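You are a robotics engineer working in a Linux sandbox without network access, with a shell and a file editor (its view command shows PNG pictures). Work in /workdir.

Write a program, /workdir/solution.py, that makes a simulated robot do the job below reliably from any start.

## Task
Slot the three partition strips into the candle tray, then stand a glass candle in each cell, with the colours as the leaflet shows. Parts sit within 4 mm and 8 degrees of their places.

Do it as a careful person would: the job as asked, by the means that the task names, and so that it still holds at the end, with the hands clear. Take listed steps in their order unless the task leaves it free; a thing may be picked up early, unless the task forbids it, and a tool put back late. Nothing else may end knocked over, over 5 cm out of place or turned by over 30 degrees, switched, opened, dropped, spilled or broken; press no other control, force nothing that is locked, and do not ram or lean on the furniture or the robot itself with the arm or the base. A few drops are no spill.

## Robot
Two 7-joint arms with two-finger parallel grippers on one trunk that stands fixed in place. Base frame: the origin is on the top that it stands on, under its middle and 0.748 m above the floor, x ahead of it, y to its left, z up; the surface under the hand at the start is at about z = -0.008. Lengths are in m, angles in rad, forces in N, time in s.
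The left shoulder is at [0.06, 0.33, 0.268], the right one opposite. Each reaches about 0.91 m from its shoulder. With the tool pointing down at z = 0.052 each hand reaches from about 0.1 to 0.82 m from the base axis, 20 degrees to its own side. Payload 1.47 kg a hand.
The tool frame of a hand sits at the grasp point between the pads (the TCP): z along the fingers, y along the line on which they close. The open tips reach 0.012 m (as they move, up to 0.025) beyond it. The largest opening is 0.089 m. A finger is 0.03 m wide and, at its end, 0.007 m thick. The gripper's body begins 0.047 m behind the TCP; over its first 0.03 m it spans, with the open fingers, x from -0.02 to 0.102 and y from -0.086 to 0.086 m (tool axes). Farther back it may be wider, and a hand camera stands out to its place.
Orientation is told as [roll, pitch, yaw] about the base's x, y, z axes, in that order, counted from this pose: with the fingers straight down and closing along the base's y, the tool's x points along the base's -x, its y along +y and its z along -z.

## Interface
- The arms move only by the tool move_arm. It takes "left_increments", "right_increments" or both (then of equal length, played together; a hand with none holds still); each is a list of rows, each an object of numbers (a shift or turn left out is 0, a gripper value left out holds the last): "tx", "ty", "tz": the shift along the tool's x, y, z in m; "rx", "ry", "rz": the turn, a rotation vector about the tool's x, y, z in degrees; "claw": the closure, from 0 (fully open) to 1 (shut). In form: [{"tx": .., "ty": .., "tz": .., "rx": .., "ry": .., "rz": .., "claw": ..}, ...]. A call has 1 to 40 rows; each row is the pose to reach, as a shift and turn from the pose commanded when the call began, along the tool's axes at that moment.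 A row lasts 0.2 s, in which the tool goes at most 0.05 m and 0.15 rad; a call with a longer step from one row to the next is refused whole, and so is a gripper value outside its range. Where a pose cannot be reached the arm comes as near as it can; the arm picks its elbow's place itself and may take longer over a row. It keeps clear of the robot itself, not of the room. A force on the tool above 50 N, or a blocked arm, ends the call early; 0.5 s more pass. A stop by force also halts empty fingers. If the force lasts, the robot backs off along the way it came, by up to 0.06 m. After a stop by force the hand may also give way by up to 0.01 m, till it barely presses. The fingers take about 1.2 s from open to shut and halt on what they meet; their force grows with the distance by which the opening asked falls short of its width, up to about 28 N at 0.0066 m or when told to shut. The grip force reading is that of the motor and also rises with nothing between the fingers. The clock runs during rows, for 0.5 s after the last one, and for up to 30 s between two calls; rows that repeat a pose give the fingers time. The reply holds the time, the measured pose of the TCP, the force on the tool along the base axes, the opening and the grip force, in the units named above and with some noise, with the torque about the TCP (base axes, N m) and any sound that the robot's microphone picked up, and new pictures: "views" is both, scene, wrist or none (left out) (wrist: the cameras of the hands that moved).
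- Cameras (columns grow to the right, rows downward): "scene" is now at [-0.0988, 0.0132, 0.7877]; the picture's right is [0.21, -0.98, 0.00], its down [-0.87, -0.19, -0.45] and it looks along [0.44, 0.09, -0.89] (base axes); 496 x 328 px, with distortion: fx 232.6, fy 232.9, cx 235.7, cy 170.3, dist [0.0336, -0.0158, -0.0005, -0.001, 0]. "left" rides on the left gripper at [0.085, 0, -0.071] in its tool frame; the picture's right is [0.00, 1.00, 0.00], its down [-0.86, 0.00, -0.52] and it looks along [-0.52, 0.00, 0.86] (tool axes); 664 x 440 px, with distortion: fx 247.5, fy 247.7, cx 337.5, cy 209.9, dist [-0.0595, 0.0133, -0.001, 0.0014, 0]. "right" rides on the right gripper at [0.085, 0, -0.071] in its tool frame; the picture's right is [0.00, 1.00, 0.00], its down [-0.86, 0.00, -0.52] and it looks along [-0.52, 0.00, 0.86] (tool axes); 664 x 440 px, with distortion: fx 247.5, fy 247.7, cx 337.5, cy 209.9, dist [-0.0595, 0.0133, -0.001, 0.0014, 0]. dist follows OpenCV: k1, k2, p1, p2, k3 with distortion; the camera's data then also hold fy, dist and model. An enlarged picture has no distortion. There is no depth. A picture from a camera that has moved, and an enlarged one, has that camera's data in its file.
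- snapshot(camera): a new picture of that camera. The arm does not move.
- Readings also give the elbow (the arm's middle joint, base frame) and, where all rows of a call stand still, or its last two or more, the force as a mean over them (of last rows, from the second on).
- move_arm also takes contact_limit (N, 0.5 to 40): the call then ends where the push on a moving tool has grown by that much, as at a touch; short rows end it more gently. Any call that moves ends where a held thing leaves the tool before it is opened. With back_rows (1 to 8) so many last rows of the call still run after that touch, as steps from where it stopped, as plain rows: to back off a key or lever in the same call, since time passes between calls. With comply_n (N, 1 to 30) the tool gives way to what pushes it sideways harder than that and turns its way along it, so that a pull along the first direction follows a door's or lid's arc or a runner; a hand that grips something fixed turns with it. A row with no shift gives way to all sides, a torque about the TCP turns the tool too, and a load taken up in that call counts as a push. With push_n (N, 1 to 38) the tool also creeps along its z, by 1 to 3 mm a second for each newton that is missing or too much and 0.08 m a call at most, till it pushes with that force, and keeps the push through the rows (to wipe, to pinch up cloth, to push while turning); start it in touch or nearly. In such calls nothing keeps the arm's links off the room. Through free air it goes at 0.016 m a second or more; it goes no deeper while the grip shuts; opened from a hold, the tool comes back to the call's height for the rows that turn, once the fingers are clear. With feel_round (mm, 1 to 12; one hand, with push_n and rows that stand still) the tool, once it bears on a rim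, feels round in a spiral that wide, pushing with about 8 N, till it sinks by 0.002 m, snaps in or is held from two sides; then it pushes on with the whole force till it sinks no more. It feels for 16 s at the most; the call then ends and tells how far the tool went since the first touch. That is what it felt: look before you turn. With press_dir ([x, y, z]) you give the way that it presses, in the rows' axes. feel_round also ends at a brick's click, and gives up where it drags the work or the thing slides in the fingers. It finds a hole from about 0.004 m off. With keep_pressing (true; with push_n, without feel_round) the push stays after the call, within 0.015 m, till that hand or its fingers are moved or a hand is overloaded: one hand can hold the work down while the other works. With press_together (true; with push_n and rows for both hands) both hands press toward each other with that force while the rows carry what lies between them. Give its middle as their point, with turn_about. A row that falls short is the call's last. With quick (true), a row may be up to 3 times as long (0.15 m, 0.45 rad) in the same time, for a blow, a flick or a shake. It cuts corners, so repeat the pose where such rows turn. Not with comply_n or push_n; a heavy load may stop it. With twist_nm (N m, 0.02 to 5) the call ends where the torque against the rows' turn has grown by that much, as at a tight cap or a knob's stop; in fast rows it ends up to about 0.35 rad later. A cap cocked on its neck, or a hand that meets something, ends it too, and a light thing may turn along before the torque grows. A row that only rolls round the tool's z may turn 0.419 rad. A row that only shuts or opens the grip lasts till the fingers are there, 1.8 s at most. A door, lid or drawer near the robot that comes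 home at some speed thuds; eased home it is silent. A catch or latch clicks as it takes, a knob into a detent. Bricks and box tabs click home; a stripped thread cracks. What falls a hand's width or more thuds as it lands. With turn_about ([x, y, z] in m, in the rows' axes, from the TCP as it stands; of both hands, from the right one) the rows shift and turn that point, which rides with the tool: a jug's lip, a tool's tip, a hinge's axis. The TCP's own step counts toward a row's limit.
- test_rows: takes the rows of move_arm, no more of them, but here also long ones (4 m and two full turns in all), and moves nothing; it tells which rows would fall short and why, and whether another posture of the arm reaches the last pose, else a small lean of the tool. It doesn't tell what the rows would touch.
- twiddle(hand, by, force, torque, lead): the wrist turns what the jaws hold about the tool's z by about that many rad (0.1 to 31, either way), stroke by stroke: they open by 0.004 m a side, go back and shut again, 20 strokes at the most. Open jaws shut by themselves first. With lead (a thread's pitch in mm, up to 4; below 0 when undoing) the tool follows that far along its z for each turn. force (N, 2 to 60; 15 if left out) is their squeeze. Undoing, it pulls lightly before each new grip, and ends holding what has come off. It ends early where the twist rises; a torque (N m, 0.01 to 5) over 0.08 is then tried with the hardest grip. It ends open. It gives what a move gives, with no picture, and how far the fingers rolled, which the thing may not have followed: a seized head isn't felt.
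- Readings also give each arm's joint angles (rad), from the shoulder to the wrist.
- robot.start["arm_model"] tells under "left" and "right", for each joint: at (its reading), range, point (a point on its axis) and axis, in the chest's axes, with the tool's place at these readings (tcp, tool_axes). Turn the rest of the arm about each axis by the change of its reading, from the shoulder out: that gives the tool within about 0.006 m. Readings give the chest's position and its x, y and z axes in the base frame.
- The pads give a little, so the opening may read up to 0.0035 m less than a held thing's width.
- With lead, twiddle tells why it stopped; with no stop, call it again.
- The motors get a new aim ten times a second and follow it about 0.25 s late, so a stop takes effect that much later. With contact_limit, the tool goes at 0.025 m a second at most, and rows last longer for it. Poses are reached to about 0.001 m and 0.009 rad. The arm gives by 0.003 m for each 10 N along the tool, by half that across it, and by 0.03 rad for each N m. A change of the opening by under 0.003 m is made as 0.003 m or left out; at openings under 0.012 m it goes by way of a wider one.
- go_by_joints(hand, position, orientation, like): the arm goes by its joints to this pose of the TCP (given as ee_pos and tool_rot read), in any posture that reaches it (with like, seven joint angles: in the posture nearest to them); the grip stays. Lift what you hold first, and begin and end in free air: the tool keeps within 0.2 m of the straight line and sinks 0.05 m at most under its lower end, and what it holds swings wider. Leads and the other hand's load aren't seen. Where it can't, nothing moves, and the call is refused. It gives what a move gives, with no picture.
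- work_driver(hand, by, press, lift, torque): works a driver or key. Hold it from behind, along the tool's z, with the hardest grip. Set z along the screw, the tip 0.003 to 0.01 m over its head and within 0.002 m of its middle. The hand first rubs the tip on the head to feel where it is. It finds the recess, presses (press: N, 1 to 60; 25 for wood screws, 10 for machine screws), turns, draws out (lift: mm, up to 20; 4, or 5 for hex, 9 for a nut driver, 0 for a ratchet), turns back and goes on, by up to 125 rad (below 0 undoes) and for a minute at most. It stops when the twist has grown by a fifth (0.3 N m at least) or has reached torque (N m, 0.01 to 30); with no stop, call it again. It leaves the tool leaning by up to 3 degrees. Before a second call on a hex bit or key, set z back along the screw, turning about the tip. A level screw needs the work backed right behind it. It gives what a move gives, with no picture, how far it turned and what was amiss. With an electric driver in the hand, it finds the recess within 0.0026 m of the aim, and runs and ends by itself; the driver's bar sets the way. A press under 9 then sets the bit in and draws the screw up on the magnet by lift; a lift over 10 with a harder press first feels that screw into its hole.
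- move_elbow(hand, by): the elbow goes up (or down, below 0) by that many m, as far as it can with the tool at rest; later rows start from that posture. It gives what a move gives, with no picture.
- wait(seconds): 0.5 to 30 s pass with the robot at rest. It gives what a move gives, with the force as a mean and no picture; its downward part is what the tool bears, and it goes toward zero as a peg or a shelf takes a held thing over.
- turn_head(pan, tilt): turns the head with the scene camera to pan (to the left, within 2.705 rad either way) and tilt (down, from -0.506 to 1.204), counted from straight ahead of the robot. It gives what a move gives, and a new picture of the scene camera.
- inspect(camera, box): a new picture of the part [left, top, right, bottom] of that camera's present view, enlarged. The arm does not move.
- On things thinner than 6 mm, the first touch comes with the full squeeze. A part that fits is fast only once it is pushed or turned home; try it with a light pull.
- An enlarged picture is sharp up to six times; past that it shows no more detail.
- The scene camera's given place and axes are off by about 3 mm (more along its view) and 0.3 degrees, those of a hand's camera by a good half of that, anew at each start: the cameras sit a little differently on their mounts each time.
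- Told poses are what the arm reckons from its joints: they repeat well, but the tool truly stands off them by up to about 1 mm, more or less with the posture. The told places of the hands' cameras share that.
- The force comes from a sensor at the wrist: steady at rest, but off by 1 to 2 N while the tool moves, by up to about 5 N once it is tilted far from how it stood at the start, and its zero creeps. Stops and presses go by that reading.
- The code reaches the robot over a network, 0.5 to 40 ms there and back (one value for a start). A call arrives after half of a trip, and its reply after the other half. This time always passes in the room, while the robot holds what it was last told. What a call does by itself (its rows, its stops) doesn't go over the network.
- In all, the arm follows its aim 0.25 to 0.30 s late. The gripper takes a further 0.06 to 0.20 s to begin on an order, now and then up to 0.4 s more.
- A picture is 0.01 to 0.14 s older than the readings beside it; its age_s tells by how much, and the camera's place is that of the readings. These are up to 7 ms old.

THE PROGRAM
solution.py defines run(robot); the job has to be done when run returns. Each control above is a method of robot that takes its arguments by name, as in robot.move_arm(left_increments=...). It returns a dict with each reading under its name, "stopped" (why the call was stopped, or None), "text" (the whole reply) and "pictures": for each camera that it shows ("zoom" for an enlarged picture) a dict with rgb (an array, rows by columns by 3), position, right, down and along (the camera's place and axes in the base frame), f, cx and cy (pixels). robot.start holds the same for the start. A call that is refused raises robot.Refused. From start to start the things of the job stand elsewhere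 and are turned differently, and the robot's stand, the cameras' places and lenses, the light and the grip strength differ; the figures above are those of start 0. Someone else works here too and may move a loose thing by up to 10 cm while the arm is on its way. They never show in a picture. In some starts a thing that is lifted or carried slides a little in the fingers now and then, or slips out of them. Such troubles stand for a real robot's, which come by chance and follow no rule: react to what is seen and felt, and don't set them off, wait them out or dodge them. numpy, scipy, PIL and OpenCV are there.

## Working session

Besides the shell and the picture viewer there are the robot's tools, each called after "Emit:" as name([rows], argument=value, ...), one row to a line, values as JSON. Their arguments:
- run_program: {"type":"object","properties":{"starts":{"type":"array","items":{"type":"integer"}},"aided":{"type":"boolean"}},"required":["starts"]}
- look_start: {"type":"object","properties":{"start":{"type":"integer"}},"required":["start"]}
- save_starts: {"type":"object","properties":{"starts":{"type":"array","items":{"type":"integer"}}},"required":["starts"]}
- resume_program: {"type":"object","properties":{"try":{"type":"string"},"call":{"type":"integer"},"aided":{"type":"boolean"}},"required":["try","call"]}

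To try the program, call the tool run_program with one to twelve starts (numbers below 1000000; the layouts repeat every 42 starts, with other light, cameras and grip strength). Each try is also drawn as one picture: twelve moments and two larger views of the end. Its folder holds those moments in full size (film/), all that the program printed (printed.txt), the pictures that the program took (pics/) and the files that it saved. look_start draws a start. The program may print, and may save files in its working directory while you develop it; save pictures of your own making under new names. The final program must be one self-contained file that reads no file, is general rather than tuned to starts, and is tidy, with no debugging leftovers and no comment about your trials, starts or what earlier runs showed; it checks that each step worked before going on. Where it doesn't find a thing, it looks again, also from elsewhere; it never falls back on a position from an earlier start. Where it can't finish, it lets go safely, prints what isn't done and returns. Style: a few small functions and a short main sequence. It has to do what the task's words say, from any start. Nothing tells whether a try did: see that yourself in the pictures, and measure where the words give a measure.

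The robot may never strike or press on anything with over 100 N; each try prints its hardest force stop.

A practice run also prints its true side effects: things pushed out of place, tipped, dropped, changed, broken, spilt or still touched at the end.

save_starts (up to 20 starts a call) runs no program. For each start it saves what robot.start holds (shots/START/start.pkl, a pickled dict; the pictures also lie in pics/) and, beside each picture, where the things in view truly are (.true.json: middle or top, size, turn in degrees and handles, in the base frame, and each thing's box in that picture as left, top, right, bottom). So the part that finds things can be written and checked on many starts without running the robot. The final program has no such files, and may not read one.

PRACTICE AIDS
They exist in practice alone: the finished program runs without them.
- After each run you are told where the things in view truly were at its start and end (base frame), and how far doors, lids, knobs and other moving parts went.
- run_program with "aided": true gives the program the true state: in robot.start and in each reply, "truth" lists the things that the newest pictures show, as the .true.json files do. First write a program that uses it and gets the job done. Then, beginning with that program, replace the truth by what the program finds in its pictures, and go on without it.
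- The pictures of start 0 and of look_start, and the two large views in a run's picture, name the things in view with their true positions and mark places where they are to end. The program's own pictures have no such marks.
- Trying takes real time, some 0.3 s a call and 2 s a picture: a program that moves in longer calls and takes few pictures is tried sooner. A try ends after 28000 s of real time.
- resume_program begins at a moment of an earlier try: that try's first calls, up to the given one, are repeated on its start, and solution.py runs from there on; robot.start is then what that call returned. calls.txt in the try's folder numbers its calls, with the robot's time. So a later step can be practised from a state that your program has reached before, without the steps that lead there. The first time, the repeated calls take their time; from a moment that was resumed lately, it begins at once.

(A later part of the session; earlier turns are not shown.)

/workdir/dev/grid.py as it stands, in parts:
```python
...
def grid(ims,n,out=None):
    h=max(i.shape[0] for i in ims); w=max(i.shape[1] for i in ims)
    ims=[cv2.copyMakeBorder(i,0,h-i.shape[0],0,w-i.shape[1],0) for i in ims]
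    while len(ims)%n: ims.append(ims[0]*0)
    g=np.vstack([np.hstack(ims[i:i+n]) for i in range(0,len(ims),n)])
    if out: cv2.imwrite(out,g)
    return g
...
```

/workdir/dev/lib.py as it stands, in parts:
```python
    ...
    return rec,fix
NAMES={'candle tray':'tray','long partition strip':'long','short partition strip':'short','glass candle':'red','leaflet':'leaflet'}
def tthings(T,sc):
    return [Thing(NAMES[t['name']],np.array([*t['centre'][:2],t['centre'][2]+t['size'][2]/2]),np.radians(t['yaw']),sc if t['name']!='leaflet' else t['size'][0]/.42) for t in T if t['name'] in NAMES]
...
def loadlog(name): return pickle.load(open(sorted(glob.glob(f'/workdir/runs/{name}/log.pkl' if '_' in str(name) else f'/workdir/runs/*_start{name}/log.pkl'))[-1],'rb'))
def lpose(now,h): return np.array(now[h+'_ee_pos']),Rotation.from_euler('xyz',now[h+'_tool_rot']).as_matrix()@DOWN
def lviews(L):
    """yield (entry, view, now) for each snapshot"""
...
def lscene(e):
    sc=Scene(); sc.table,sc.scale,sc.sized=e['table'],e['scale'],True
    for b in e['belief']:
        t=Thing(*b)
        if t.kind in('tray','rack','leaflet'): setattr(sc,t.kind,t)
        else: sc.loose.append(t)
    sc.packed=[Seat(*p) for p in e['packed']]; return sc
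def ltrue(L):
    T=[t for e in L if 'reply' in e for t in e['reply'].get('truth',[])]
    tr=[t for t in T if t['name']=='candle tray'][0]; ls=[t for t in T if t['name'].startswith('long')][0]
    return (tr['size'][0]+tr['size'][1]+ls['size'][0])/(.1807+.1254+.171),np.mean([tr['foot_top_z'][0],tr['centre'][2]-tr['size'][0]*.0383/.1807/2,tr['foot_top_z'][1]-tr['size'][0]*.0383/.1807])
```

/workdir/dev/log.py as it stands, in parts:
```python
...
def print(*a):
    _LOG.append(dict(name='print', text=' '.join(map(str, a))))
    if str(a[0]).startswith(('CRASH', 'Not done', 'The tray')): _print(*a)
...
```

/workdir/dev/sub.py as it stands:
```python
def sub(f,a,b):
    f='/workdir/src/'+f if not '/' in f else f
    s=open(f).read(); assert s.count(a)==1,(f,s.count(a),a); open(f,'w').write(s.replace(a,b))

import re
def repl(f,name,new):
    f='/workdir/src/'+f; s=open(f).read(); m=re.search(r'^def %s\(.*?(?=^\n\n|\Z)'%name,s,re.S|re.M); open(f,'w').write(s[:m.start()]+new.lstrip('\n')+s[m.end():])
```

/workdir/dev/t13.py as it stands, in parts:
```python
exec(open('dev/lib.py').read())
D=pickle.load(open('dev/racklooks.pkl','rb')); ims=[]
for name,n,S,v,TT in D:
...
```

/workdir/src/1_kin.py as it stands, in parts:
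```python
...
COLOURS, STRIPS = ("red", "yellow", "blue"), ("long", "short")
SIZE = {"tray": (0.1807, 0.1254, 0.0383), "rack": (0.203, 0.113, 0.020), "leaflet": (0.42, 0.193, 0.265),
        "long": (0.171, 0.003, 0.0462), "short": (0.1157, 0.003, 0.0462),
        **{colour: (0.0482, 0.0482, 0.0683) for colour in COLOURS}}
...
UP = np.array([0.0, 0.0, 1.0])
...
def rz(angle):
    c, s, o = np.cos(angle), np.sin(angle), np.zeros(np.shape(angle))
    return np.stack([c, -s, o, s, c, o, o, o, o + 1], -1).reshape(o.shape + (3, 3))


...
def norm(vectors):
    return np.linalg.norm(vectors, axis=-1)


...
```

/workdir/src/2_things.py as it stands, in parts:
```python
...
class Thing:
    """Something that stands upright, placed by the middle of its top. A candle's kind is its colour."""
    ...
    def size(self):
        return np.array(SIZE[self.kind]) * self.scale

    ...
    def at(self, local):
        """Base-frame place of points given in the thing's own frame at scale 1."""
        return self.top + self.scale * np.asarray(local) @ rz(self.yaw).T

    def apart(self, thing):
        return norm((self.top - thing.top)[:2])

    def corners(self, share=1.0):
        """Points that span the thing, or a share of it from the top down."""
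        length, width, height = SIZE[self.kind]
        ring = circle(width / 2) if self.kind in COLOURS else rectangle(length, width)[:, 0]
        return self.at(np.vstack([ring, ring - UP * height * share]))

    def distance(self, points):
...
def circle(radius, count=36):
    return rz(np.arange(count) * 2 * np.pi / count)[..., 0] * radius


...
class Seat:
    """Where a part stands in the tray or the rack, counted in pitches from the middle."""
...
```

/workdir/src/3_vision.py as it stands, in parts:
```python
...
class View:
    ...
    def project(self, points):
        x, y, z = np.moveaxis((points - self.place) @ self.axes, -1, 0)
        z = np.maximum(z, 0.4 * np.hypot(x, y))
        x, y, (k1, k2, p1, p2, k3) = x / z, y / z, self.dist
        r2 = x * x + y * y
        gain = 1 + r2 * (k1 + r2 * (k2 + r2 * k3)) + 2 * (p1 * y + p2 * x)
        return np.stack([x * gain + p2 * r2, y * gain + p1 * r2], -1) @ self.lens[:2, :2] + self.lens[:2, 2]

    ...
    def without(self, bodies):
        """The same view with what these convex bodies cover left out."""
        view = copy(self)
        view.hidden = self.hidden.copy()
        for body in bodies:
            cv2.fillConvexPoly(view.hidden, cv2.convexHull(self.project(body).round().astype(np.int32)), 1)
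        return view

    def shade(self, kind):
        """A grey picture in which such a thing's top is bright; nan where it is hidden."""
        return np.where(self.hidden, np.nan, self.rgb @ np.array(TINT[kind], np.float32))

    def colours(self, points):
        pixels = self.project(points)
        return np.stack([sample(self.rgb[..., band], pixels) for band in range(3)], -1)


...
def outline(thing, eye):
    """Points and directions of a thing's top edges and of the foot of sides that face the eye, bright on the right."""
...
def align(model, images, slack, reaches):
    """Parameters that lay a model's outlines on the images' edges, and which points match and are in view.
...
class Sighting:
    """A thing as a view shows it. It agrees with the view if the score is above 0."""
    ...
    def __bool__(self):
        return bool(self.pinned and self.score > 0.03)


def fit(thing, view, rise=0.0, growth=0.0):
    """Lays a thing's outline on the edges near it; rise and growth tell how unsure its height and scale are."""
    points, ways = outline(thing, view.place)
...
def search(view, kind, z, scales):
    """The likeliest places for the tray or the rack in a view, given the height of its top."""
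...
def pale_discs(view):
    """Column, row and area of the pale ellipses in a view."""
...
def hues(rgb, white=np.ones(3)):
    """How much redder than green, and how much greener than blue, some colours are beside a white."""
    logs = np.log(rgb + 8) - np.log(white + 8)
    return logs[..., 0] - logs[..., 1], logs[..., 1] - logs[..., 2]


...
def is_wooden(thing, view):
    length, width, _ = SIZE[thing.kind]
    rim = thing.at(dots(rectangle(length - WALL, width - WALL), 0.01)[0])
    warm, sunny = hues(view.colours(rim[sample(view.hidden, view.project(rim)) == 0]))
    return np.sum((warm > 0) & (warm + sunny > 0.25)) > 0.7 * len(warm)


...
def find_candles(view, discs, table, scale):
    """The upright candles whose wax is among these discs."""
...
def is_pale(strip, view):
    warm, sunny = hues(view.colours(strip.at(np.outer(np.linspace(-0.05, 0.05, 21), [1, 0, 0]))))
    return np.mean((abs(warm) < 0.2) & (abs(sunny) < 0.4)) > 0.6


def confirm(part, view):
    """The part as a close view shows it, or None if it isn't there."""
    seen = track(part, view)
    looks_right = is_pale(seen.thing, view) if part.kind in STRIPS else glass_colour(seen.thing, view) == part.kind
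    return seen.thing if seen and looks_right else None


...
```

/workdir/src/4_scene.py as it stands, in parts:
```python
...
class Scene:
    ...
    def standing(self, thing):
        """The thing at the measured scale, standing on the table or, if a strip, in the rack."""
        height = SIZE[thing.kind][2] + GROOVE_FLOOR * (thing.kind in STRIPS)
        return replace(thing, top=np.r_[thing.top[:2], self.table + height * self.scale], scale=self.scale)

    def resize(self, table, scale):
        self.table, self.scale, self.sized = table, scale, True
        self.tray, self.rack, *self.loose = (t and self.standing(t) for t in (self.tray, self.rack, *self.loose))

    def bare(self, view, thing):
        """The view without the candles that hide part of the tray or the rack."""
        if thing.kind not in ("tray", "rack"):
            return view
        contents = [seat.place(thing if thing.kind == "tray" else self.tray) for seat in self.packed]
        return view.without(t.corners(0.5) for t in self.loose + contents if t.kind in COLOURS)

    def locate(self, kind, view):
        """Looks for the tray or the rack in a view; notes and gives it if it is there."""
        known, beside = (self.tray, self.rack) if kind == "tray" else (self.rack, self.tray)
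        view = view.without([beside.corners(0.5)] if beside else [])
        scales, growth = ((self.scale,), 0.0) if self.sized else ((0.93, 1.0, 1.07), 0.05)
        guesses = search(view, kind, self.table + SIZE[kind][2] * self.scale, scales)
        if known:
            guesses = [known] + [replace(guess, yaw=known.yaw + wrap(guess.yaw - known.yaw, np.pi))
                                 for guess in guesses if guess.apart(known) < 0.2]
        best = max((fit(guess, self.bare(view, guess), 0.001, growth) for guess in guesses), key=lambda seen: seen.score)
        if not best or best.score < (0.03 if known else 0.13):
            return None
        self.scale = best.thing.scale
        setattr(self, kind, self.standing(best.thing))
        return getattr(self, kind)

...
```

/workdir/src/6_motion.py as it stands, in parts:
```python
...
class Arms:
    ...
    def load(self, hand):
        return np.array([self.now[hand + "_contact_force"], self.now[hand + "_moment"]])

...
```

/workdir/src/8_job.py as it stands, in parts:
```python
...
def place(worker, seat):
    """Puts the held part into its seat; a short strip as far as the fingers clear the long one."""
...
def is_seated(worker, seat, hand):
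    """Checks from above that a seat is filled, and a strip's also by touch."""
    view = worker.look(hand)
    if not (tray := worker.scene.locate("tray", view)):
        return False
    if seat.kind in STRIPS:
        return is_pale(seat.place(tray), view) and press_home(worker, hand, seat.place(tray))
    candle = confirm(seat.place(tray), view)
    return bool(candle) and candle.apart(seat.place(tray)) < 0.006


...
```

View /workdir/view/a.png

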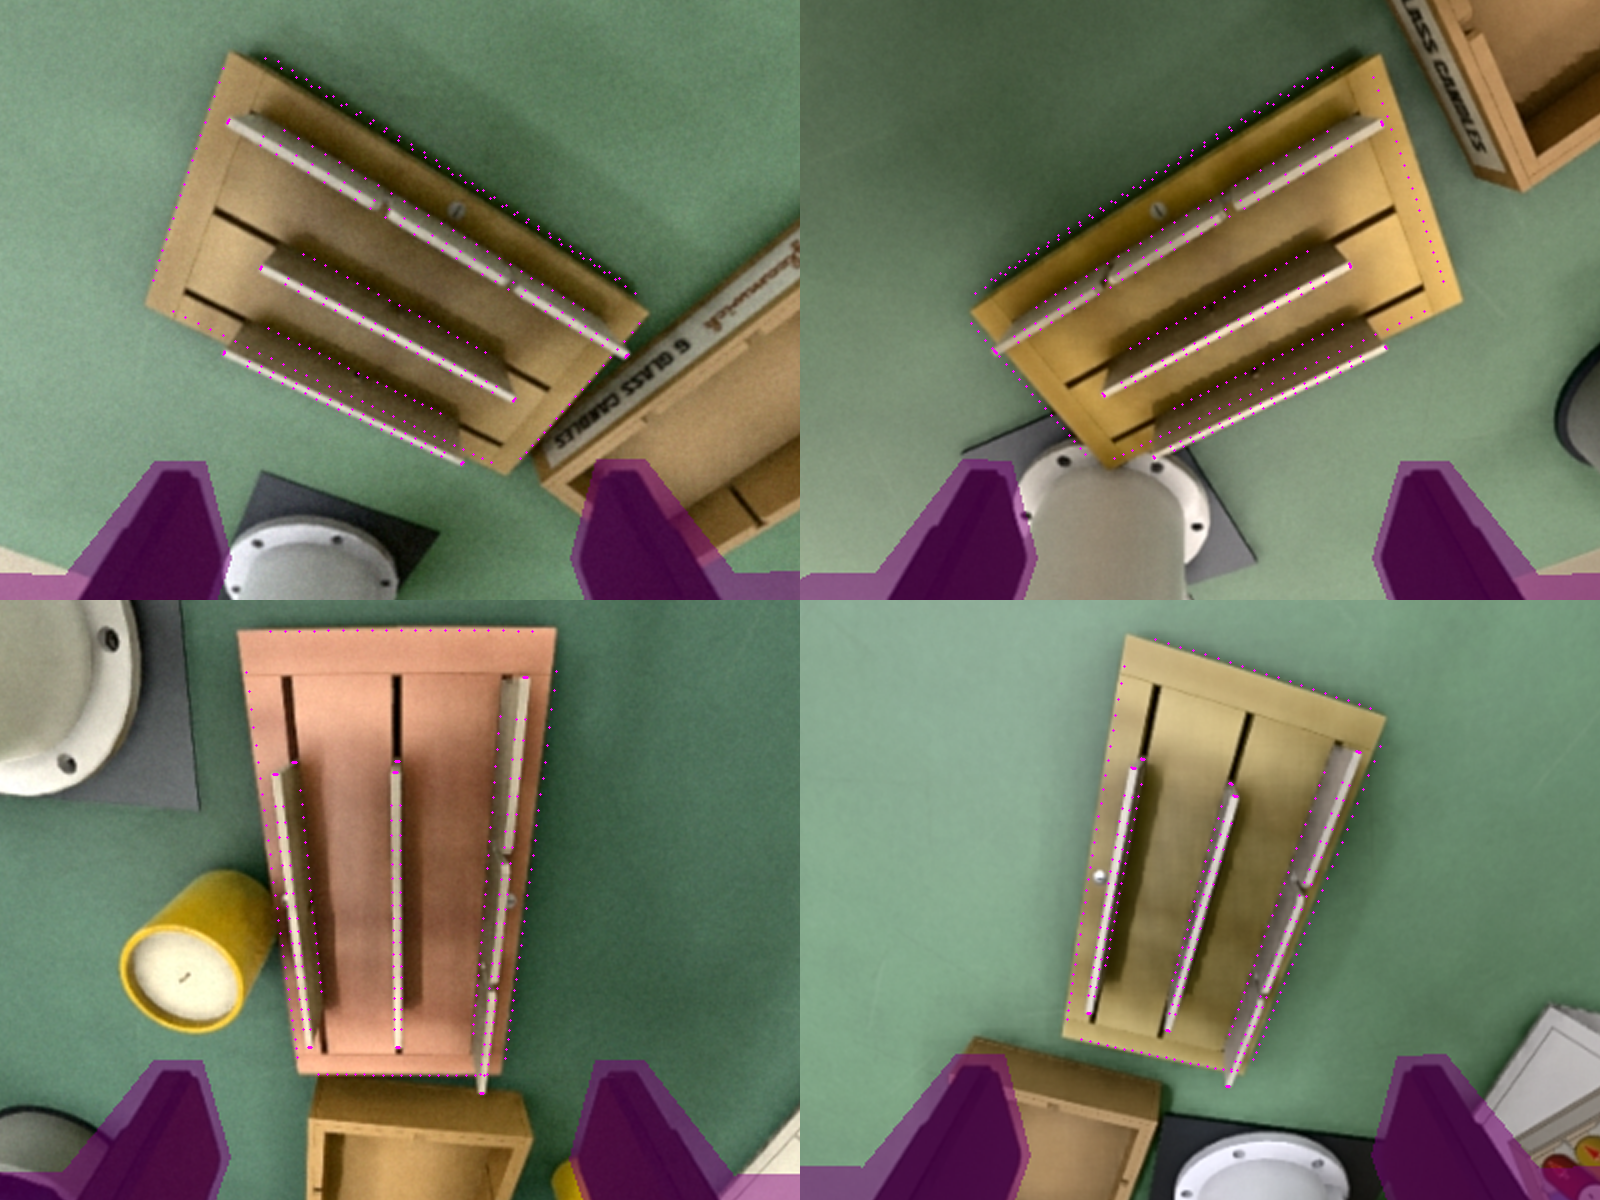

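```bash
cd /workdir && ls dev/*.py | tr '\n' ' '; for f in dev/t1.py dev/t2.py dev/t3.py dev/t4.py; do echo "## $f"; head -30 $f; done; nproc
```

```text
dev/aided.py dev/aidedcal.py dev/common.py dev/grid.py dev/kin.py dev/leaf.py dev/lib.py dev/log.py dev/mkres.py dev/mont.py dev/ov.py dev/p1_arms.py dev/p2_things.py dev/p3_plan.py dev/rep.py dev/res.py dev/sub.py dev/t1.py dev/t10.py dev/t11.py dev/t12.py dev/t13.py dev/t2.py dev/t3.py dev/t4.py dev/t5.py dev/t6.py dev/t7.py dev/t8.py dev/t9.py dev/t_cal.py dev/t_col.py dev/t_disc.py dev/t_f2.py dev/t_fing.py dev/t_fing2.py dev/t_loc.py dev/t_plan.py dev/t_rack.py dev/t_show.py dev/v0.py dev/v1.py dev/x1.py dev/xlib.py dev/zero.py ## dev/t1.py
exec(open('dev/lib.py').read())
for s in [5,23,0,1,3,7,8,12,15,16,18]:
    rec,fix=loadrec(s); sc,table=tscale(rec); print(s,round(sc,3),round(table,4),*[f*[1e3,1e3,1e3,57,57,57] for f in list(fix.values())[:2]])
    if s==5: print(rec[0]['truth'][0])
    if s in(5,23): continue
    TT=[t for r in rec[:9] for t in tthings(r['truth'],sc)]; tray=[t for t in TT if t.kind=='tray'][0]; L=[t for t in TT if t.kind=='long'][0]
    sh=min([t for t in TT if t.kind=='short'],key=L.apart); rack=Thing('rack',np.r_[sh.top[:2],table+.02*sc],L.yaw,sc)
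    for i,r in enumerate(rec[:9]):
        v=View(r['pic'],fix[r['hand']]); out=''; t0=time.time()
        for T in (tray,rack):
            c=[fit(c,v,growth=.05) for c in search(v,T.kind,SIZE[T.kind][2]-.005,(.93,1,1.07))]; t,m,iv=max(c,key=lambda c:c[1])
            out+=' | %s %s m %.2f v %.2f d %4.0f sc %.3f'%(T.kind,'OK ' if t.apart(T)<.02 else 'bad',m,iv,t.apart(T)*1000,t.scale)
        print('  ',i,r['hand'][0],out,round(time.time()-t0,1))
## dev/t2.py
exec(open('dev/lib.py').read())
ims=[]
for s in [0,1,3,7,8,12,15,16,18]:
    rec,fix=loadrec(s); sc,table=tscale(rec); print(s)
    TT=[t for r in rec[:9] for t in tthings(r['truth'],sc)]; tray=[t for t in TT if t.kind=='tray'][0]; L=[t for t in TT if t.kind=='long'][0]; LF=[t for r in rec for t in tthings(r['truth'],sc) if t.kind=='leaflet'][0]
    sh=min([t for t in TT if t.kind=='short'],key=L.apart); rack=Thing('rack',np.r_[sh.top[:2],table+.02*sc],L.yaw,sc)
    for i,r in enumerate(rec[:9]):
        v=mkview(r,fix); out=''; t0=time.time(); D=pale_discs(v); lf=find_leaflet(v,D,table); C=find_candles(v,D,table,sc)
        if lf: out+='LF %.0f %.1f %.2f %s'%(lf.apart(LF)*1000,np.degrees(wrap(lf.yaw-LF.yaw)),lf.scale/LF.scale,''.join((c or '-')[0] for c in read_colours(v,lf)))
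        out=out.ljust(26)+' '.join('%s%.0f/%.2f'%(c.kind[0],1000*min(c.apart(t) for t in TT if t.kind=='red'),c.scale/sc) for c in C).ljust(54)
        w=v.without([tray.corners()]+[c.corners() for c in C])
        c=[fit(c,w,rise=.004) for c in search(w,'rack',table+.02*sc,(sc,))]; B=max(c,key=lambda c:c.score); m,t=B.score,B.thing
        S=find_strips(v,t) if B else []
        out+='rack %.2f %s d %4.0f z %3.0f '%(m,is_wooden(t,w),t.apart(rack)*1000,(t.top[2]-rack.top[2])*1000)+' '.join('%s%.0f'%(c.kind[0],1000*min(c.apart(t) for t in TT if t.kind==c.kind)) for c in S)
        e=v.place-t.top; ob=norm(e[:2])/e[2]
        bad=[c.kind for c in C if min(c.apart(t) for t in TT if t.kind=='red')>.012 and LF.distance(c.top)>.04]
        if S or bad or (B and t.apart(rack)<.02): print('  ',i,r['hand'][0],len(C),bad or '',out[out.index('rack'):],'ob %.1f'%ob)
        if s==16 and i>2: ims.append(draw(w,C+S+[t]+([lf] if lf else [])))
grid(ims,3,'view/a.png')
## dev/t3.py
exec(open('dev/lib.py').read())
rng=np.random.default_rng(0); ims=[]; ST={}
def jit(t): return replace(t,top=t.top+np.r_[rng.normal(0,.0025,2),0],yaw=t.yaw+rng.normal(0,.01))
for s in [0,1,3,8,12,15,16,18]:
    rec,fix=loadrec(s); sc,table=tscale(rec); last=None
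    for r in rec[9:]:
        if r['tag'].split()[-1] not in('placehover','placelow','after','pickhover','picklow'): continue
        n,tag=r['tag'].split(); n=int(n); v=mkview(r,fix); TT=tthings(r['truth'],sc); tcp,ax=tool(r)
        part=min([t for t in TT if t.kind not in('tray','leaflet')],key=lambda t:norm((t.top-tcp)*[1,1,.2]))
        if tag.startswith('pick'):
            T=part; T.top[2]=table+sc*(SIZE[T.kind][2]+(.006 if n<3 else 0)); w=v
            if n<3:
                if n==0: RK=Thing('rack',np.r_[min([t for t in TT if t.kind=='short'],key=T.apart).top[:2],table+.02*sc],T.yaw,sc)
                R=track(jit(RK),v); F=find_strips(v,R.thing)
                if tag=='picklow': F=[last]
                elif len(F)!=3-n or R.score<.12: print(s,r['tag'],'rack',round(R.score,2),R.pinned,[f.kind for f in F])
                S=fit(min(F,key=T.apart),v)
            else:
                C=[c for c in find_candles(v,pale_discs(v),table,sc) if c.apart(T)<.01]
                if not C and tag=='pickhover': print(s,r['tag'],'no candle')
                S=track(jit(replace(T,kind=glass_colour(T,v))),v,rise=.001)
        else:
            T=[t for t in TT if t.kind=='tray']
            if not T: continue
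            T=T[0]; T.top[2]=table+sc*.0383
            w=v.without([t.corners(.5) for t in TT if t.kind=='red']+([part.corners()] if tag!='after' else []))
            S=track(jit(T),w,rise=.001)
        m,t=S.score,S.thing
        d=(t.top-T.top)@ax*1000; key=(tag,'strip' if n<3 else 'candle')
        rel=(t.top-last.top)@ax*1000 if tag.endswith('low') else d*0
## dev/t4.py
exec(open('dev/lib.py').read())
ims=[]
for s,tg in [(12,'1 picklow'),(3,'8 placelow'),(8,'7 placelow'),(18,'8 placehover')]:
    rec,fix=loadrec(s); sc,table=tscale(rec); r=[r for r in rec if r['tag']==tg][-1]
    v=mkview(r,fix); TT=tthings(r['truth'],sc); tcp,ax=tool(r)
    T=min([t for t in TT if (t.kind=='short' if 'pick' in tg else t.kind=='tray')],key=lambda t:norm((t.top-tcp)*[1,1,.2]))
    if T.kind=='tray': v=v.without([t.corners(.5 if t.top[2]<.1 else 1) for t in TT if t.kind=='red'])
    S=fit(T,v,rise=.001*(T.kind=='tray')); t=S.thing; print(S.score,(t.top-T.top)*1000); P,W=outline(t,v.place); e,a,iv=find_edges(v,v.shade(t.kind),t.at(P),W@rz(t.yaw).T,2)
    k=2; im=draw(v,[t],k)
    for p in e[np.isfinite(e[:,0])]: cv2.circle(im,(int((p[0]+.5)*k),int((p[1]+.5)*k)),1,(0,255,0),-1)
    ims.append(im[:600,240:1100])
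grid(ims,2,'view/a.png')
2
```

```bash
cd /workdir && cat > dev/mkset.py <<'E'
exec(open('dev/lib.py').read())
# all survey views of the logged runs with true tray and rack
D=[]
for d in sorted(glob.glob('runs/01[2-9]_start*/log.pkl')+glob.glob('runs/0[2-9]*_start*/log.pkl')):
    name=d.split('/')[1]; L=loadlog(name)
    try: sc,table=ltrue(L)
    except Exception: continue
    if not any('get_ready' in e.get('stack',[]) for e in L): continue
    TT=[t for e in L if 'reply' in e and not e.get('part') for t in tthings(e['reply'].get('truth',[]),sc)]
    Lg=[t for t in TT if t.kind=='long'][0]; sh=min([t for t in TT if t.kind=='short'],key=Lg.apart)
    off=(sh.top-Lg.top)@rz(Lg.yaw); rack=Thing('rack',np.r_[(Lg.top+rz(Lg.yaw)@[0,off[1],0])[:2],table+.02*sc],Lg.yaw,sc)
    tray=[t for t in TT if t.kind=='tray'][0]
    for e,v,now in lviews(L):
        if ('glance' in e['stack'] or 'find_parts' in e['stack'] or 'size_up' in e['stack']) and not e['part'] and e['n']<70:
            D.append((name,e['n'],e['args']['camera'],'size_up' in e['stack'] or e['table']!=-0.005,lscene(e),v,tray,rack))
pickle.dump(D,open('dev/surveys.pkl','wb')); print(len(D))
E
python dev/mkset.py; cat > dev/t14.py <<'E'
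exec(open('dev/lib.py').read())
from multiprocessing import Pool
cv2.setNumThreads(1)
D=pickle.load(open('dev/surveys.pkl','rb'))
def fit2(thing, view, rise=0.0, growth=0.0):
    points, ways = outline(thing, view.place)
    def moved(x): return Thing(thing.kind, thing.top + x[:3], thing.yaw + x[3], thing.scale + x[4])
    slack = np.array([0.004, 0.004, rise, 0.0 if thing.kind in COLOURS else 0.04, growth])
    x, matched, in_view = align(lambda x: [(view, moved(x).at(points), ways @ rz(moved(x).yaw).T)], [view.shade(thing.kind)], slack, (5, 4, 3, 2))
    tw=norm(points[:,None,:2]-points[:,:2])<1e-6
    return moved(x), matched.mean() - 0.6 * in_view.mean(), (tw@matched).mean()-.6*(tw@in_view).mean(), np.linalg.eigvalsh(ways[matched, :2].T @ ways[matched, :2])[0] > 2.5
def one(d):
    name,n,cam,sized,S,v,tray,rack=d; out=[]
    sized=S.table!=-0.005
    for T,b in ((tray,None),(rack,tray)):
        if T is rack and not sized: continue
        w=v.without([b.corners(.5)] if b else [])
        G=search(w,T.kind,S.table+SIZE[T.kind][2]*S.scale,(S.scale,) if sized else (.93,1,1.07))
        F=[fit2(g,S.bare(w,g),.001,0 if sized else .05) for g in G]
        ok=[f for f in F if f[0].apart(T)<.012 and f[3]]; bad=[f for f in F if f[0].apart(T)>=.012 and f[3]]
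        out.append((name,n,cam,T.kind,[max([f[i] for f in X],default=-1) for X in (ok,bad) for i in (1,2)],bad and max(bad,key=lambda f:f[2])[0].apart(T)))
    return out
R=[o for r in Pool(2).map(one,D) for o in r]; pickle.dump(R,open('dev/r14.pkl','wb'))
for kind in ('tray','rack'):
    A=np.array([r[4] for r in R if r[3]==kind]); print(kind,len(A))
    for i,l in enumerate(('ok old','ok new','bad old','bad new')): a=A[:,i]; a=a[a>-1]; print(' ',l,len(a),np.percentile(a,[0,5,10,25,50,75,90,95,100]))
    for r in sorted([r for r in R if r[3]==kind],key=lambda r:-r[4][3])[:6]: print('   ',r[:3],np.array(r[4]),round(r[5],3))
E
OMP_NUM_THREADS=1 python dev/t14.py
```

```text
148
tray 148
  ok old 140 [0.04 0.18 0.2  0.24 0.3  0.35 0.37 0.37 0.38]
  ok new 140 [0.13 0.21 0.25 0.33 0.35 0.37 0.39 0.39 0.4 ]
  bad old 139 [-0.39 -0.27 -0.23 -0.19 -0.15 -0.11 -0.03 -0.01  0.08]
  bad new 139 [-0.39 -0.23 -0.22 -0.17 -0.12 -0.06  0.01  0.04  0.17]
    ('016_start11', 14, 'scene') [0.22 0.36 0.08 0.17] 0.339
    ('012_start0', 29, 'right') [0.16 0.16 0.08 0.09] 0.037
    ('012_start0', 10, 'scene') [ 0.29  0.39 -0.03  0.08] 0.292
    ('012_start3', 17, 'right') [0.35 0.35 0.05 0.05] 0.016
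    ('016_start11', 56, 'right') [ 0.25  0.34 -0.03  0.05] 0.363
    ('016_start11', 29, 'scene') [0.21 0.35 0.01 0.04] 0.336
rack 94
  ok old 77 [-0.15 -0.05 -0.01  0.03  0.21  0.33  0.39  0.39  0.4 ]
  ok new 77 [-0.07  0.07  0.17  0.23  0.33  0.39  0.4   0.4   0.51]
  bad old 68 [-0.45 -0.35 -0.33 -0.27 -0.18 -0.08 -0.03  0.02  0.19]
  bad new 68 [-0.33 -0.31 -0.25 -0.16  0.    0.1   0.17  0.21  0.33]
    ('012_start3', 18, 'right') [-1.   -1.    0.09  0.33] 0.914
    ('016_start3', 23, 'right') [-1.   -1.    0.08  0.32] 0.913
    ('016_start14', 28, 'scene') [-1.   -1.    0.19  0.3 ] 0.013
    ('012_start1', 28, 'right') [ 0.39  0.4  -0.11  0.22] 0.407
    ('012_start16', 34, 'left') [-1.   -1.   -0.08  0.18] 0.942
    ('016_start7', 57, 'right') [ 0.39  0.39 -0.11  0.18] 0.302
```

```bash
cd /workdir && cat > dev/t15.py <<'E'
exec(open('dev/t14.py').read().split('def one')[0])
RK={d[0]:d[7] for d in D}
DD=[d for d in pickle.load(open('dev/racklooks.pkl','rb')) if d[0] in RK]
def one(d):
    name,n,S,v,TT=d; k=RK[name]; out=[]; rng=np.random.default_rng(n)
    for _ in range(2):
        r=replace(S.standing(k),top=S.standing(k).top+np.r_[rng.uniform(-.002,.002,2),0])
        for g in (-1,0,1):
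            at=Seat('long','rack',0,g).place(k); tr=[t for t in TT if t.kind in STRIPS and t.apart(at)<.04 and abs((t.top-at.top)@rz(k.yaw))[1]<.01]
            for kind,xs in (('long',[0]),('short',np.linspace(-.7,.7,13))):
                F=[fit2(Seat(kind,'rack',x,g).place(r),v) for x in xs]
                out.append((tr[0].kind if tr else 'none',kind,name,n,[max(f[i] for f in F) for i in (1,2)]+[max(F,key=lambda f:f[i])[0].apart(tr[0])*1000 if tr else 0 for i in (1,2)]))
    return out
R=[o for r in Pool(2).map(one,DD) for o in r]
for a,b in product(('long','short','none'),STRIPS):
    A=np.array([r[4] for r in R if r[:2]==(a,b)]); print(a,b,len(A),*[np.percentile(A[:,i],[0,10,50,90,100]) for i in (0,1)],A[:,2:].max(0) if a==b else '')
E
OMP_NUM_THREADS=1 python dev/t15.py
```

```text
long long 48 [0.14 0.22 0.35 0.39 0.39] [0.24 0.34 0.38 0.4  0.4 ] [1.58 1.58]
long short 48 [0.01 0.1  0.2  0.23 0.38] [0.19 0.2  0.23 0.27 0.38] 
short long 104 [-0.35 -0.16 -0.06  0.01  0.18] [-0.29 -0.04  0.09  0.11  0.21] 
short short 104 [0.11 0.15 0.26 0.34 0.43] [0.23 0.4  0.4  0.4  0.44] [14.59  1.83]
none long 16 [-0.58 -0.39 -0.15 -0.03 -0.03] [-0.58 -0.34  0.01  0.19  0.19] 
none short 16 [-0.38 -0.3  -0.17 -0.02 -0.  ] [-0.38 -0.16 -0.01  0.29  0.3 ] 
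```

```bash
cd /workdir && cat > dev/t16.py <<'E'
exec(open('dev/t14.py').read().split('def one')[0])
RK={d[0]:d[7] for d in D}
DD=[d for d in pickle.load(open('dev/racklooks.pkl','rb')) if d[0] in RK]
def feat(t,v):
    line=np.outer(np.linspace(-.48,.48,25),[SIZE[t.kind][0],0,0])
    mid,a,b=(v.colours(t.at(line+[0,y,0])) for y in (0,-.004,.004))
    warm,sunny=hues(mid); r=(mid.min(1)+8)/(np.fmin(a.min(1),b.min(1))+8)
    return [np.mean((abs(warm)<.2)&(abs(sunny)<.4)),np.mean(r>1.2),np.mean((r>1.2)&(abs(warm)<.2)&(abs(sunny)<.4)),np.nanmedian(r),np.nanmedian(warm),np.nanmedian(sunny)]
def one(d):
    name,n,S,v,TT=d; k=RK[name]; out=[]; r=S.standing(k)
    for g in (-1,0,1):
        at=Seat('long','rack',0,g).place(k); tr=[t for t in TT if t.kind in STRIPS and t.apart(at)<.04 and abs((t.top-at.top)@rz(k.yaw))[1]<.01]
        for kind,xs in (('long',[-.2,0,.2]),('short',np.linspace(-.7,.7,13))):
            F=max([fit2(Seat(kind,'rack',x,g).place(r),v) for x in xs],key=lambda f:f[2])
            out.append((tr[0].kind if tr else 'none',kind,name,n,[F[2]]+feat(F[0],v)))
    return out
def two(name):
    L=loadlog(name); out=[]; sc,table=ltrue(L)
    seats=[Seat("long", "tray", 0, 0), Seat("short", "tray", -0.5, 0, np.pi / 2), Seat("short", "tray", 0.5, 0, np.pi / 2)]
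    for e,v,now in lviews(L):
        if e['stack'][0]=='is_seated' and len(e['packed'])<3:
            S=lscene(e); T=S.locate('tray',v)
            for i,s in enumerate(seats): out.append(('tray' if i<=len(e['packed']) else 'trayempty',s.kind,name,e['n'],[0]+feat(s.place(T),v)))
        if e['stack'][:2]==['pick','approach'] and len(e['packed'])<3 and lpose(now,e['args']['camera'])[0][2]>.13:
            TT=tthings(e['reply']['truth'],sc)
            out+=[('p'+o[0],)+o[1:] for o in one((name,e['n'],lscene(e),v,TT))]
    return out
R=[o for r in Pool(2).map(one,DD) for o in r]+[o for r in Pool(2).map(two,list(RK)) for o in r]
for k in sorted({r[:2] for r in R}):
    A=np.array([r[4] for r in R if r[:2]==k]); print(*k,len(A),*[l+str(np.nanpercentile(A[:,i],[0,50,100])) for i,l in enumerate(('sc','pale','ridge','both','r','w','s'))])
E
OMP_NUM_THREADS=1 python dev/t16.py
```

```text
long long 24 sc[0.24 0.38 0.4 ] pale[0.92 0.98 1.  ] ridge[0.92 0.96 1.  ] both[0.92 0.96 1.  ] r[ 2.07  2.83 13.52] w[-0.01  0.05  0.13] s[0.06 0.12 0.21]
long short 24 sc[0.19 0.23 0.31] pale[0.92 0.96 1.  ] ridge[0.92 0.96 1.  ] both[0.92 0.96 1.  ] r[ 2.17  2.57 13.64] w[-0.01  0.06  0.13] s[0.06 0.13 0.21]
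none long 8 sc[-0.18  0.09  0.19] pale[0.   0.18 0.68] ridge[0.   0.64 0.96] both[0.   0.12 0.64] r[0.89 1.23 5.51] w[-0.08  0.11  0.23] s[0.36 0.43 0.8 ]
none short 8 sc[-0.16 -0.    0.3 ] pale[0.   0.42 0.8 ] ridge[0.   0.82 1.  ] both[0.   0.22 0.8 ] r[0.97 1.43 6.84] w[-0.15  0.11  0.23] s[0.36 0.4  0.77]
plong long 15 sc[0.36 0.39 0.4 ] pale[0.96 1.   1.  ] ridge[0.96 1.   1.  ] both[0.96 1.   1.  ] r[ 5.    8.74 15.48] w[-0.01  0.04  0.13] s[0.06 0.09 0.21]
plong short 15 sc[0.18 0.19 0.4 ] pale[0.96 1.   1.  ] ridge[0.96 0.96 1.  ] both[0.92 0.96 1.  ] r[ 4.81  8.55 14.6 ] w[-0.01  0.04  0.12] s[0.05 0.1  0.21]
pnone long 60 sc[-0.26  0.15  0.4 ] pale[0.   0.04 1.  ] ridge[0.   0.76 1.  ] both[0.   0.04 1.  ] r[ 0.94  1.45 11.55] w[-0.05  0.17  0.37] s[0.17 0.42 0.9 ]
pnone short 60 sc[-0.16  0.15  0.4 ] pale[0.   0.02 1.  ] ridge[0.   0.88 1.  ] both[0. 0. 1.] r[0.96 1.6  8.74] w[-0.04  0.17  0.37] s[0.18 0.41 0.93]
pshort long 87 sc[-0.11  0.09  0.25] pale[0.48 0.72 1.  ] ridge[0.52 0.72 1.  ] both[0.48 0.68 0.96] r[ 1.58  4.11 16.75] w[-0.01  0.05  0.13] s[0.05 0.11 0.41]
pshort short 87 sc[0.22 0.4  0.4 ] pale[0.72 1.   1.  ] ridge[0.76 1.   1.  ] both[0.72 1.   1.  ] r[ 2.7   4.43 17.34] w[-0.01  0.05  0.13] s[0.04 0.1  0.24]
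short long 52 sc[-0.04  0.09  0.25] pale[0.64 0.84 1.  ] ridge[0.68 0.68 0.88] both[0.64 0.68 0.88] r[2.31 3.23 9.37] w[-0.03  0.04  0.13] s[0.04 0.1  0.23]
short short 52 sc[0.23 0.4  0.44] pale[1. 1. 1.] ridge[1. 1. 1.] both[1. 1. 1.] r[ 2.44  3.47 10.79] w[-0.03  0.04  0.13] s[0.04 0.1  0.22]
tray long 26 sc[0. 0. 0.] pale[0.96 1.   1.  ] ridge[0.92 0.96 1.  ] both[0.92 0.92 1.  ] r[ 3.47  6.55 19.15] w[-0.01  0.04  0.13] s[0.05 0.11 0.2 ]
tray short 25 sc[0. 0. 0.] pale[1. 1. 1.] ridge[0.96 1.   1.  ] both[0.96 1.   1.  ] r[ 4.61  8.9  19.15] w[-0.01  0.04  0.1 ] s[0.04 0.1  0.2 ]
trayempty short 27 sc[0. 0. 0.] pale[0.   0.04 0.68] ridge[0.04 0.16 0.56] both[0.   0.   0.08] r[1.   1.04 1.21] w[0.08 0.25 0.39] s[0.18 0.62 1.09]
```

```bash
cd /workdir && python - <<'E'
import sys; sys.path.insert(0,'dev')
from sub import *
sub('3_vision.py','''(5, 4, 3, 2))
    return Sighting(''','''(5, 4, 3, 2))
    if thing.kind in STRIPS:  # the light decides whether a side's top or its foot shows
        one_side = norm(points[:, None, :2] - points[:, :2]) < 1e-6
        matched, in_view = one_side @ matched, one_side @ in_view
    return Sighting(''')
repl('3_vision.py','find_strips','''
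def find_strips(view, rack, kind):
    """The strips of a kind that stand in the rack's grooves, the clearest first."""
    shifts = np.linspace(-0.7, 0.7, 13) if kind == "short" else (-0.2, 0, 0.2)
    grooves = [max(fit(Seat(kind, "rack", x, groove).place(rack), view) for x in shifts) for groove in (-1, 0, 1)]
    return [seen.thing for seen in sorted(grooves, reverse=True) if seen and seen.score > 0.15 and is_card(seen.thing, view)]
''')
repl('3_vision.py','is_pale','''
def is_card(strip, view):
    """Whether a strip's top shows as a pale ridge."""
    line = np.outer(np.linspace(-0.48, 0.48, 25), [SIZE[strip.kind][0], 0, 0])
    top, *sides = (view.colours(strip.at(line + [0, y, 0])) for y in (0, -0.004, 0.004))
    warm, sunny = hues(top)
    return np.mean((abs(warm) < 0.25) & (abs(sunny) < 0.35) & (top.min(1) > 1.5 * np.min(sides, (0, 2)))) > 0.6
''')
sub('3_vision.py','''        return bool(self.pinned and self.score > 0.03)
''','''        return bool(self.pinned and self.score > 0.03)

    def __lt__(self, rival):
        return self.score < rival.score
''')
sub('3_vision.py','is_pale(seen.thing','is_card(seen.thing')
sub('8_job.py','is_pale(','is_card(')
sub('4_scene.py','max((fit(guess, self.bare(view, guess), 0.001, growth) for guess in guesses), key=lambda seen: seen.score)','max(fit(guess, self.bare(view, guess), 0.001, growth) for guess in guesses)')
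import re
s=open('src/3_vision.py').read(); s=re.sub(r'def is_wooden.*?\n\n\n','',s,flags=re.S); open('src/3_vision.py','w').write(s)
E
cat > dev/t17.py <<'E'
exec(open('dev/lib.py').read())
D=pickle.load(open('dev/surveys.pkl','rb')); H={}
for name,n,cam,sized,S,v,tray,rack in D:
    if not name.startswith('016') and name[-2:] not in('t0','t1','t8','16'): continue
    C=find_candles(v,pale_discs(v),tray.top[2]-tray.size[2],tray.scale)
    for c in C:
        if S.leaflet and S.leaflet.distance(c.top)<.05: continue
        r=circle(.024); r=r[r@(v.place-c.top)>.0015]
        if len(r)<5: continue
        P=np.vstack([c.at(r-UP*h) for h in (.015,.03,.045)]); col=v.colours(P); H.setdefault(c.kind,[]).append(np.r_[np.nanmedian(hues(col),1),np.nanmedian(col.max(1))])
    for T in (tray,rack):
        P=T.at(np.random.default_rng(0).uniform(-.45,.45,(100,3))*SIZE[T.kind]*[1,1,0]); col=v.colours(P)
        if np.isfinite(col).all(): H.setdefault(T.kind,[]).append(np.r_[np.percentile(hues(col),80,axis=1),np.median(col.max(1))])
    col=v.rgb[::9,::9].reshape(-1,3).astype(float); H.setdefault('all',[]).append(np.r_[np.median(hues(col),1),0])
for k,a in H.items(): print(k,len(a),*np.nanpercentile(a,[1,10,50,90,99],axis=0).T)
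L=loadlog('016_start9'); ims=[]
for e,v,now in lviews(L):
    if e['n']>216:
        p=v.project(np.array([.196,-.168,e['table']+.024]))
        if 30<p[0]<v.rgb.shape[1]-30 and 30<p[1]<v.rgb.shape[0]-30:
            im=cv2.getRectSubPix(v.rgb[:,:,::-1].copy(),(130,130),tuple(p)); im=cv2.resize(im,None,fx=2,fy=2); cv2.putText(im,str(e['n']),(5,15),0,.5,(0,0,255)); ims.append(im)
print(len(ims)); grid(ims[:18],6,'view/a.png')
print([t for t in e['reply']['truth'] if t['name']=='glass candle'][:1])
E
python dev/t17.py
```

```text
blue 140 [-1.68 -1.32 -0.92 -0.58 -0.02] [-0.48 -0.45 -0.34 -0.11  0.14] [ 58.53  68.83  92.35 109.39 145.47]
red 142 [0.22 0.47 0.82 1.08 1.36] [0.19 0.35 0.68 1.12 1.44] [ 69.76  84.34 103.79 123.13 148.77]
tray 124 [0.2  0.25 0.32 0.42 0.51] [0.4  0.55 0.73 1.19 1.42] [ 55.7   91.18 118.51 142.87 180.25]
rack 105 [0.05 0.15 0.26 0.36 0.45] [0.08 0.34 0.62 0.94 1.02] [ 70.34  96.36 114.28 141.75 161.81]
all 133 [-0.22 -0.17  0.    0.07  0.1 ] [0.03 0.08 0.15 0.25 0.34] [0. 0. 0. 0. 0.]
yellow 111 [-0.02  0.07  0.14  0.24  0.3 ] [0.67 1.02 1.7  2.34 2.49] [ 68.82  95.3  123.77 142.72 159.11]
84
[{'name': 'glass candle', 'centre': [0.36, 0.055, 0.037], 'size': [0.051, 0.051, 0.072], 'yaw': 126.0, 'tilt': 0, 'foot_top_z': [0.001, 0.073]}]
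```

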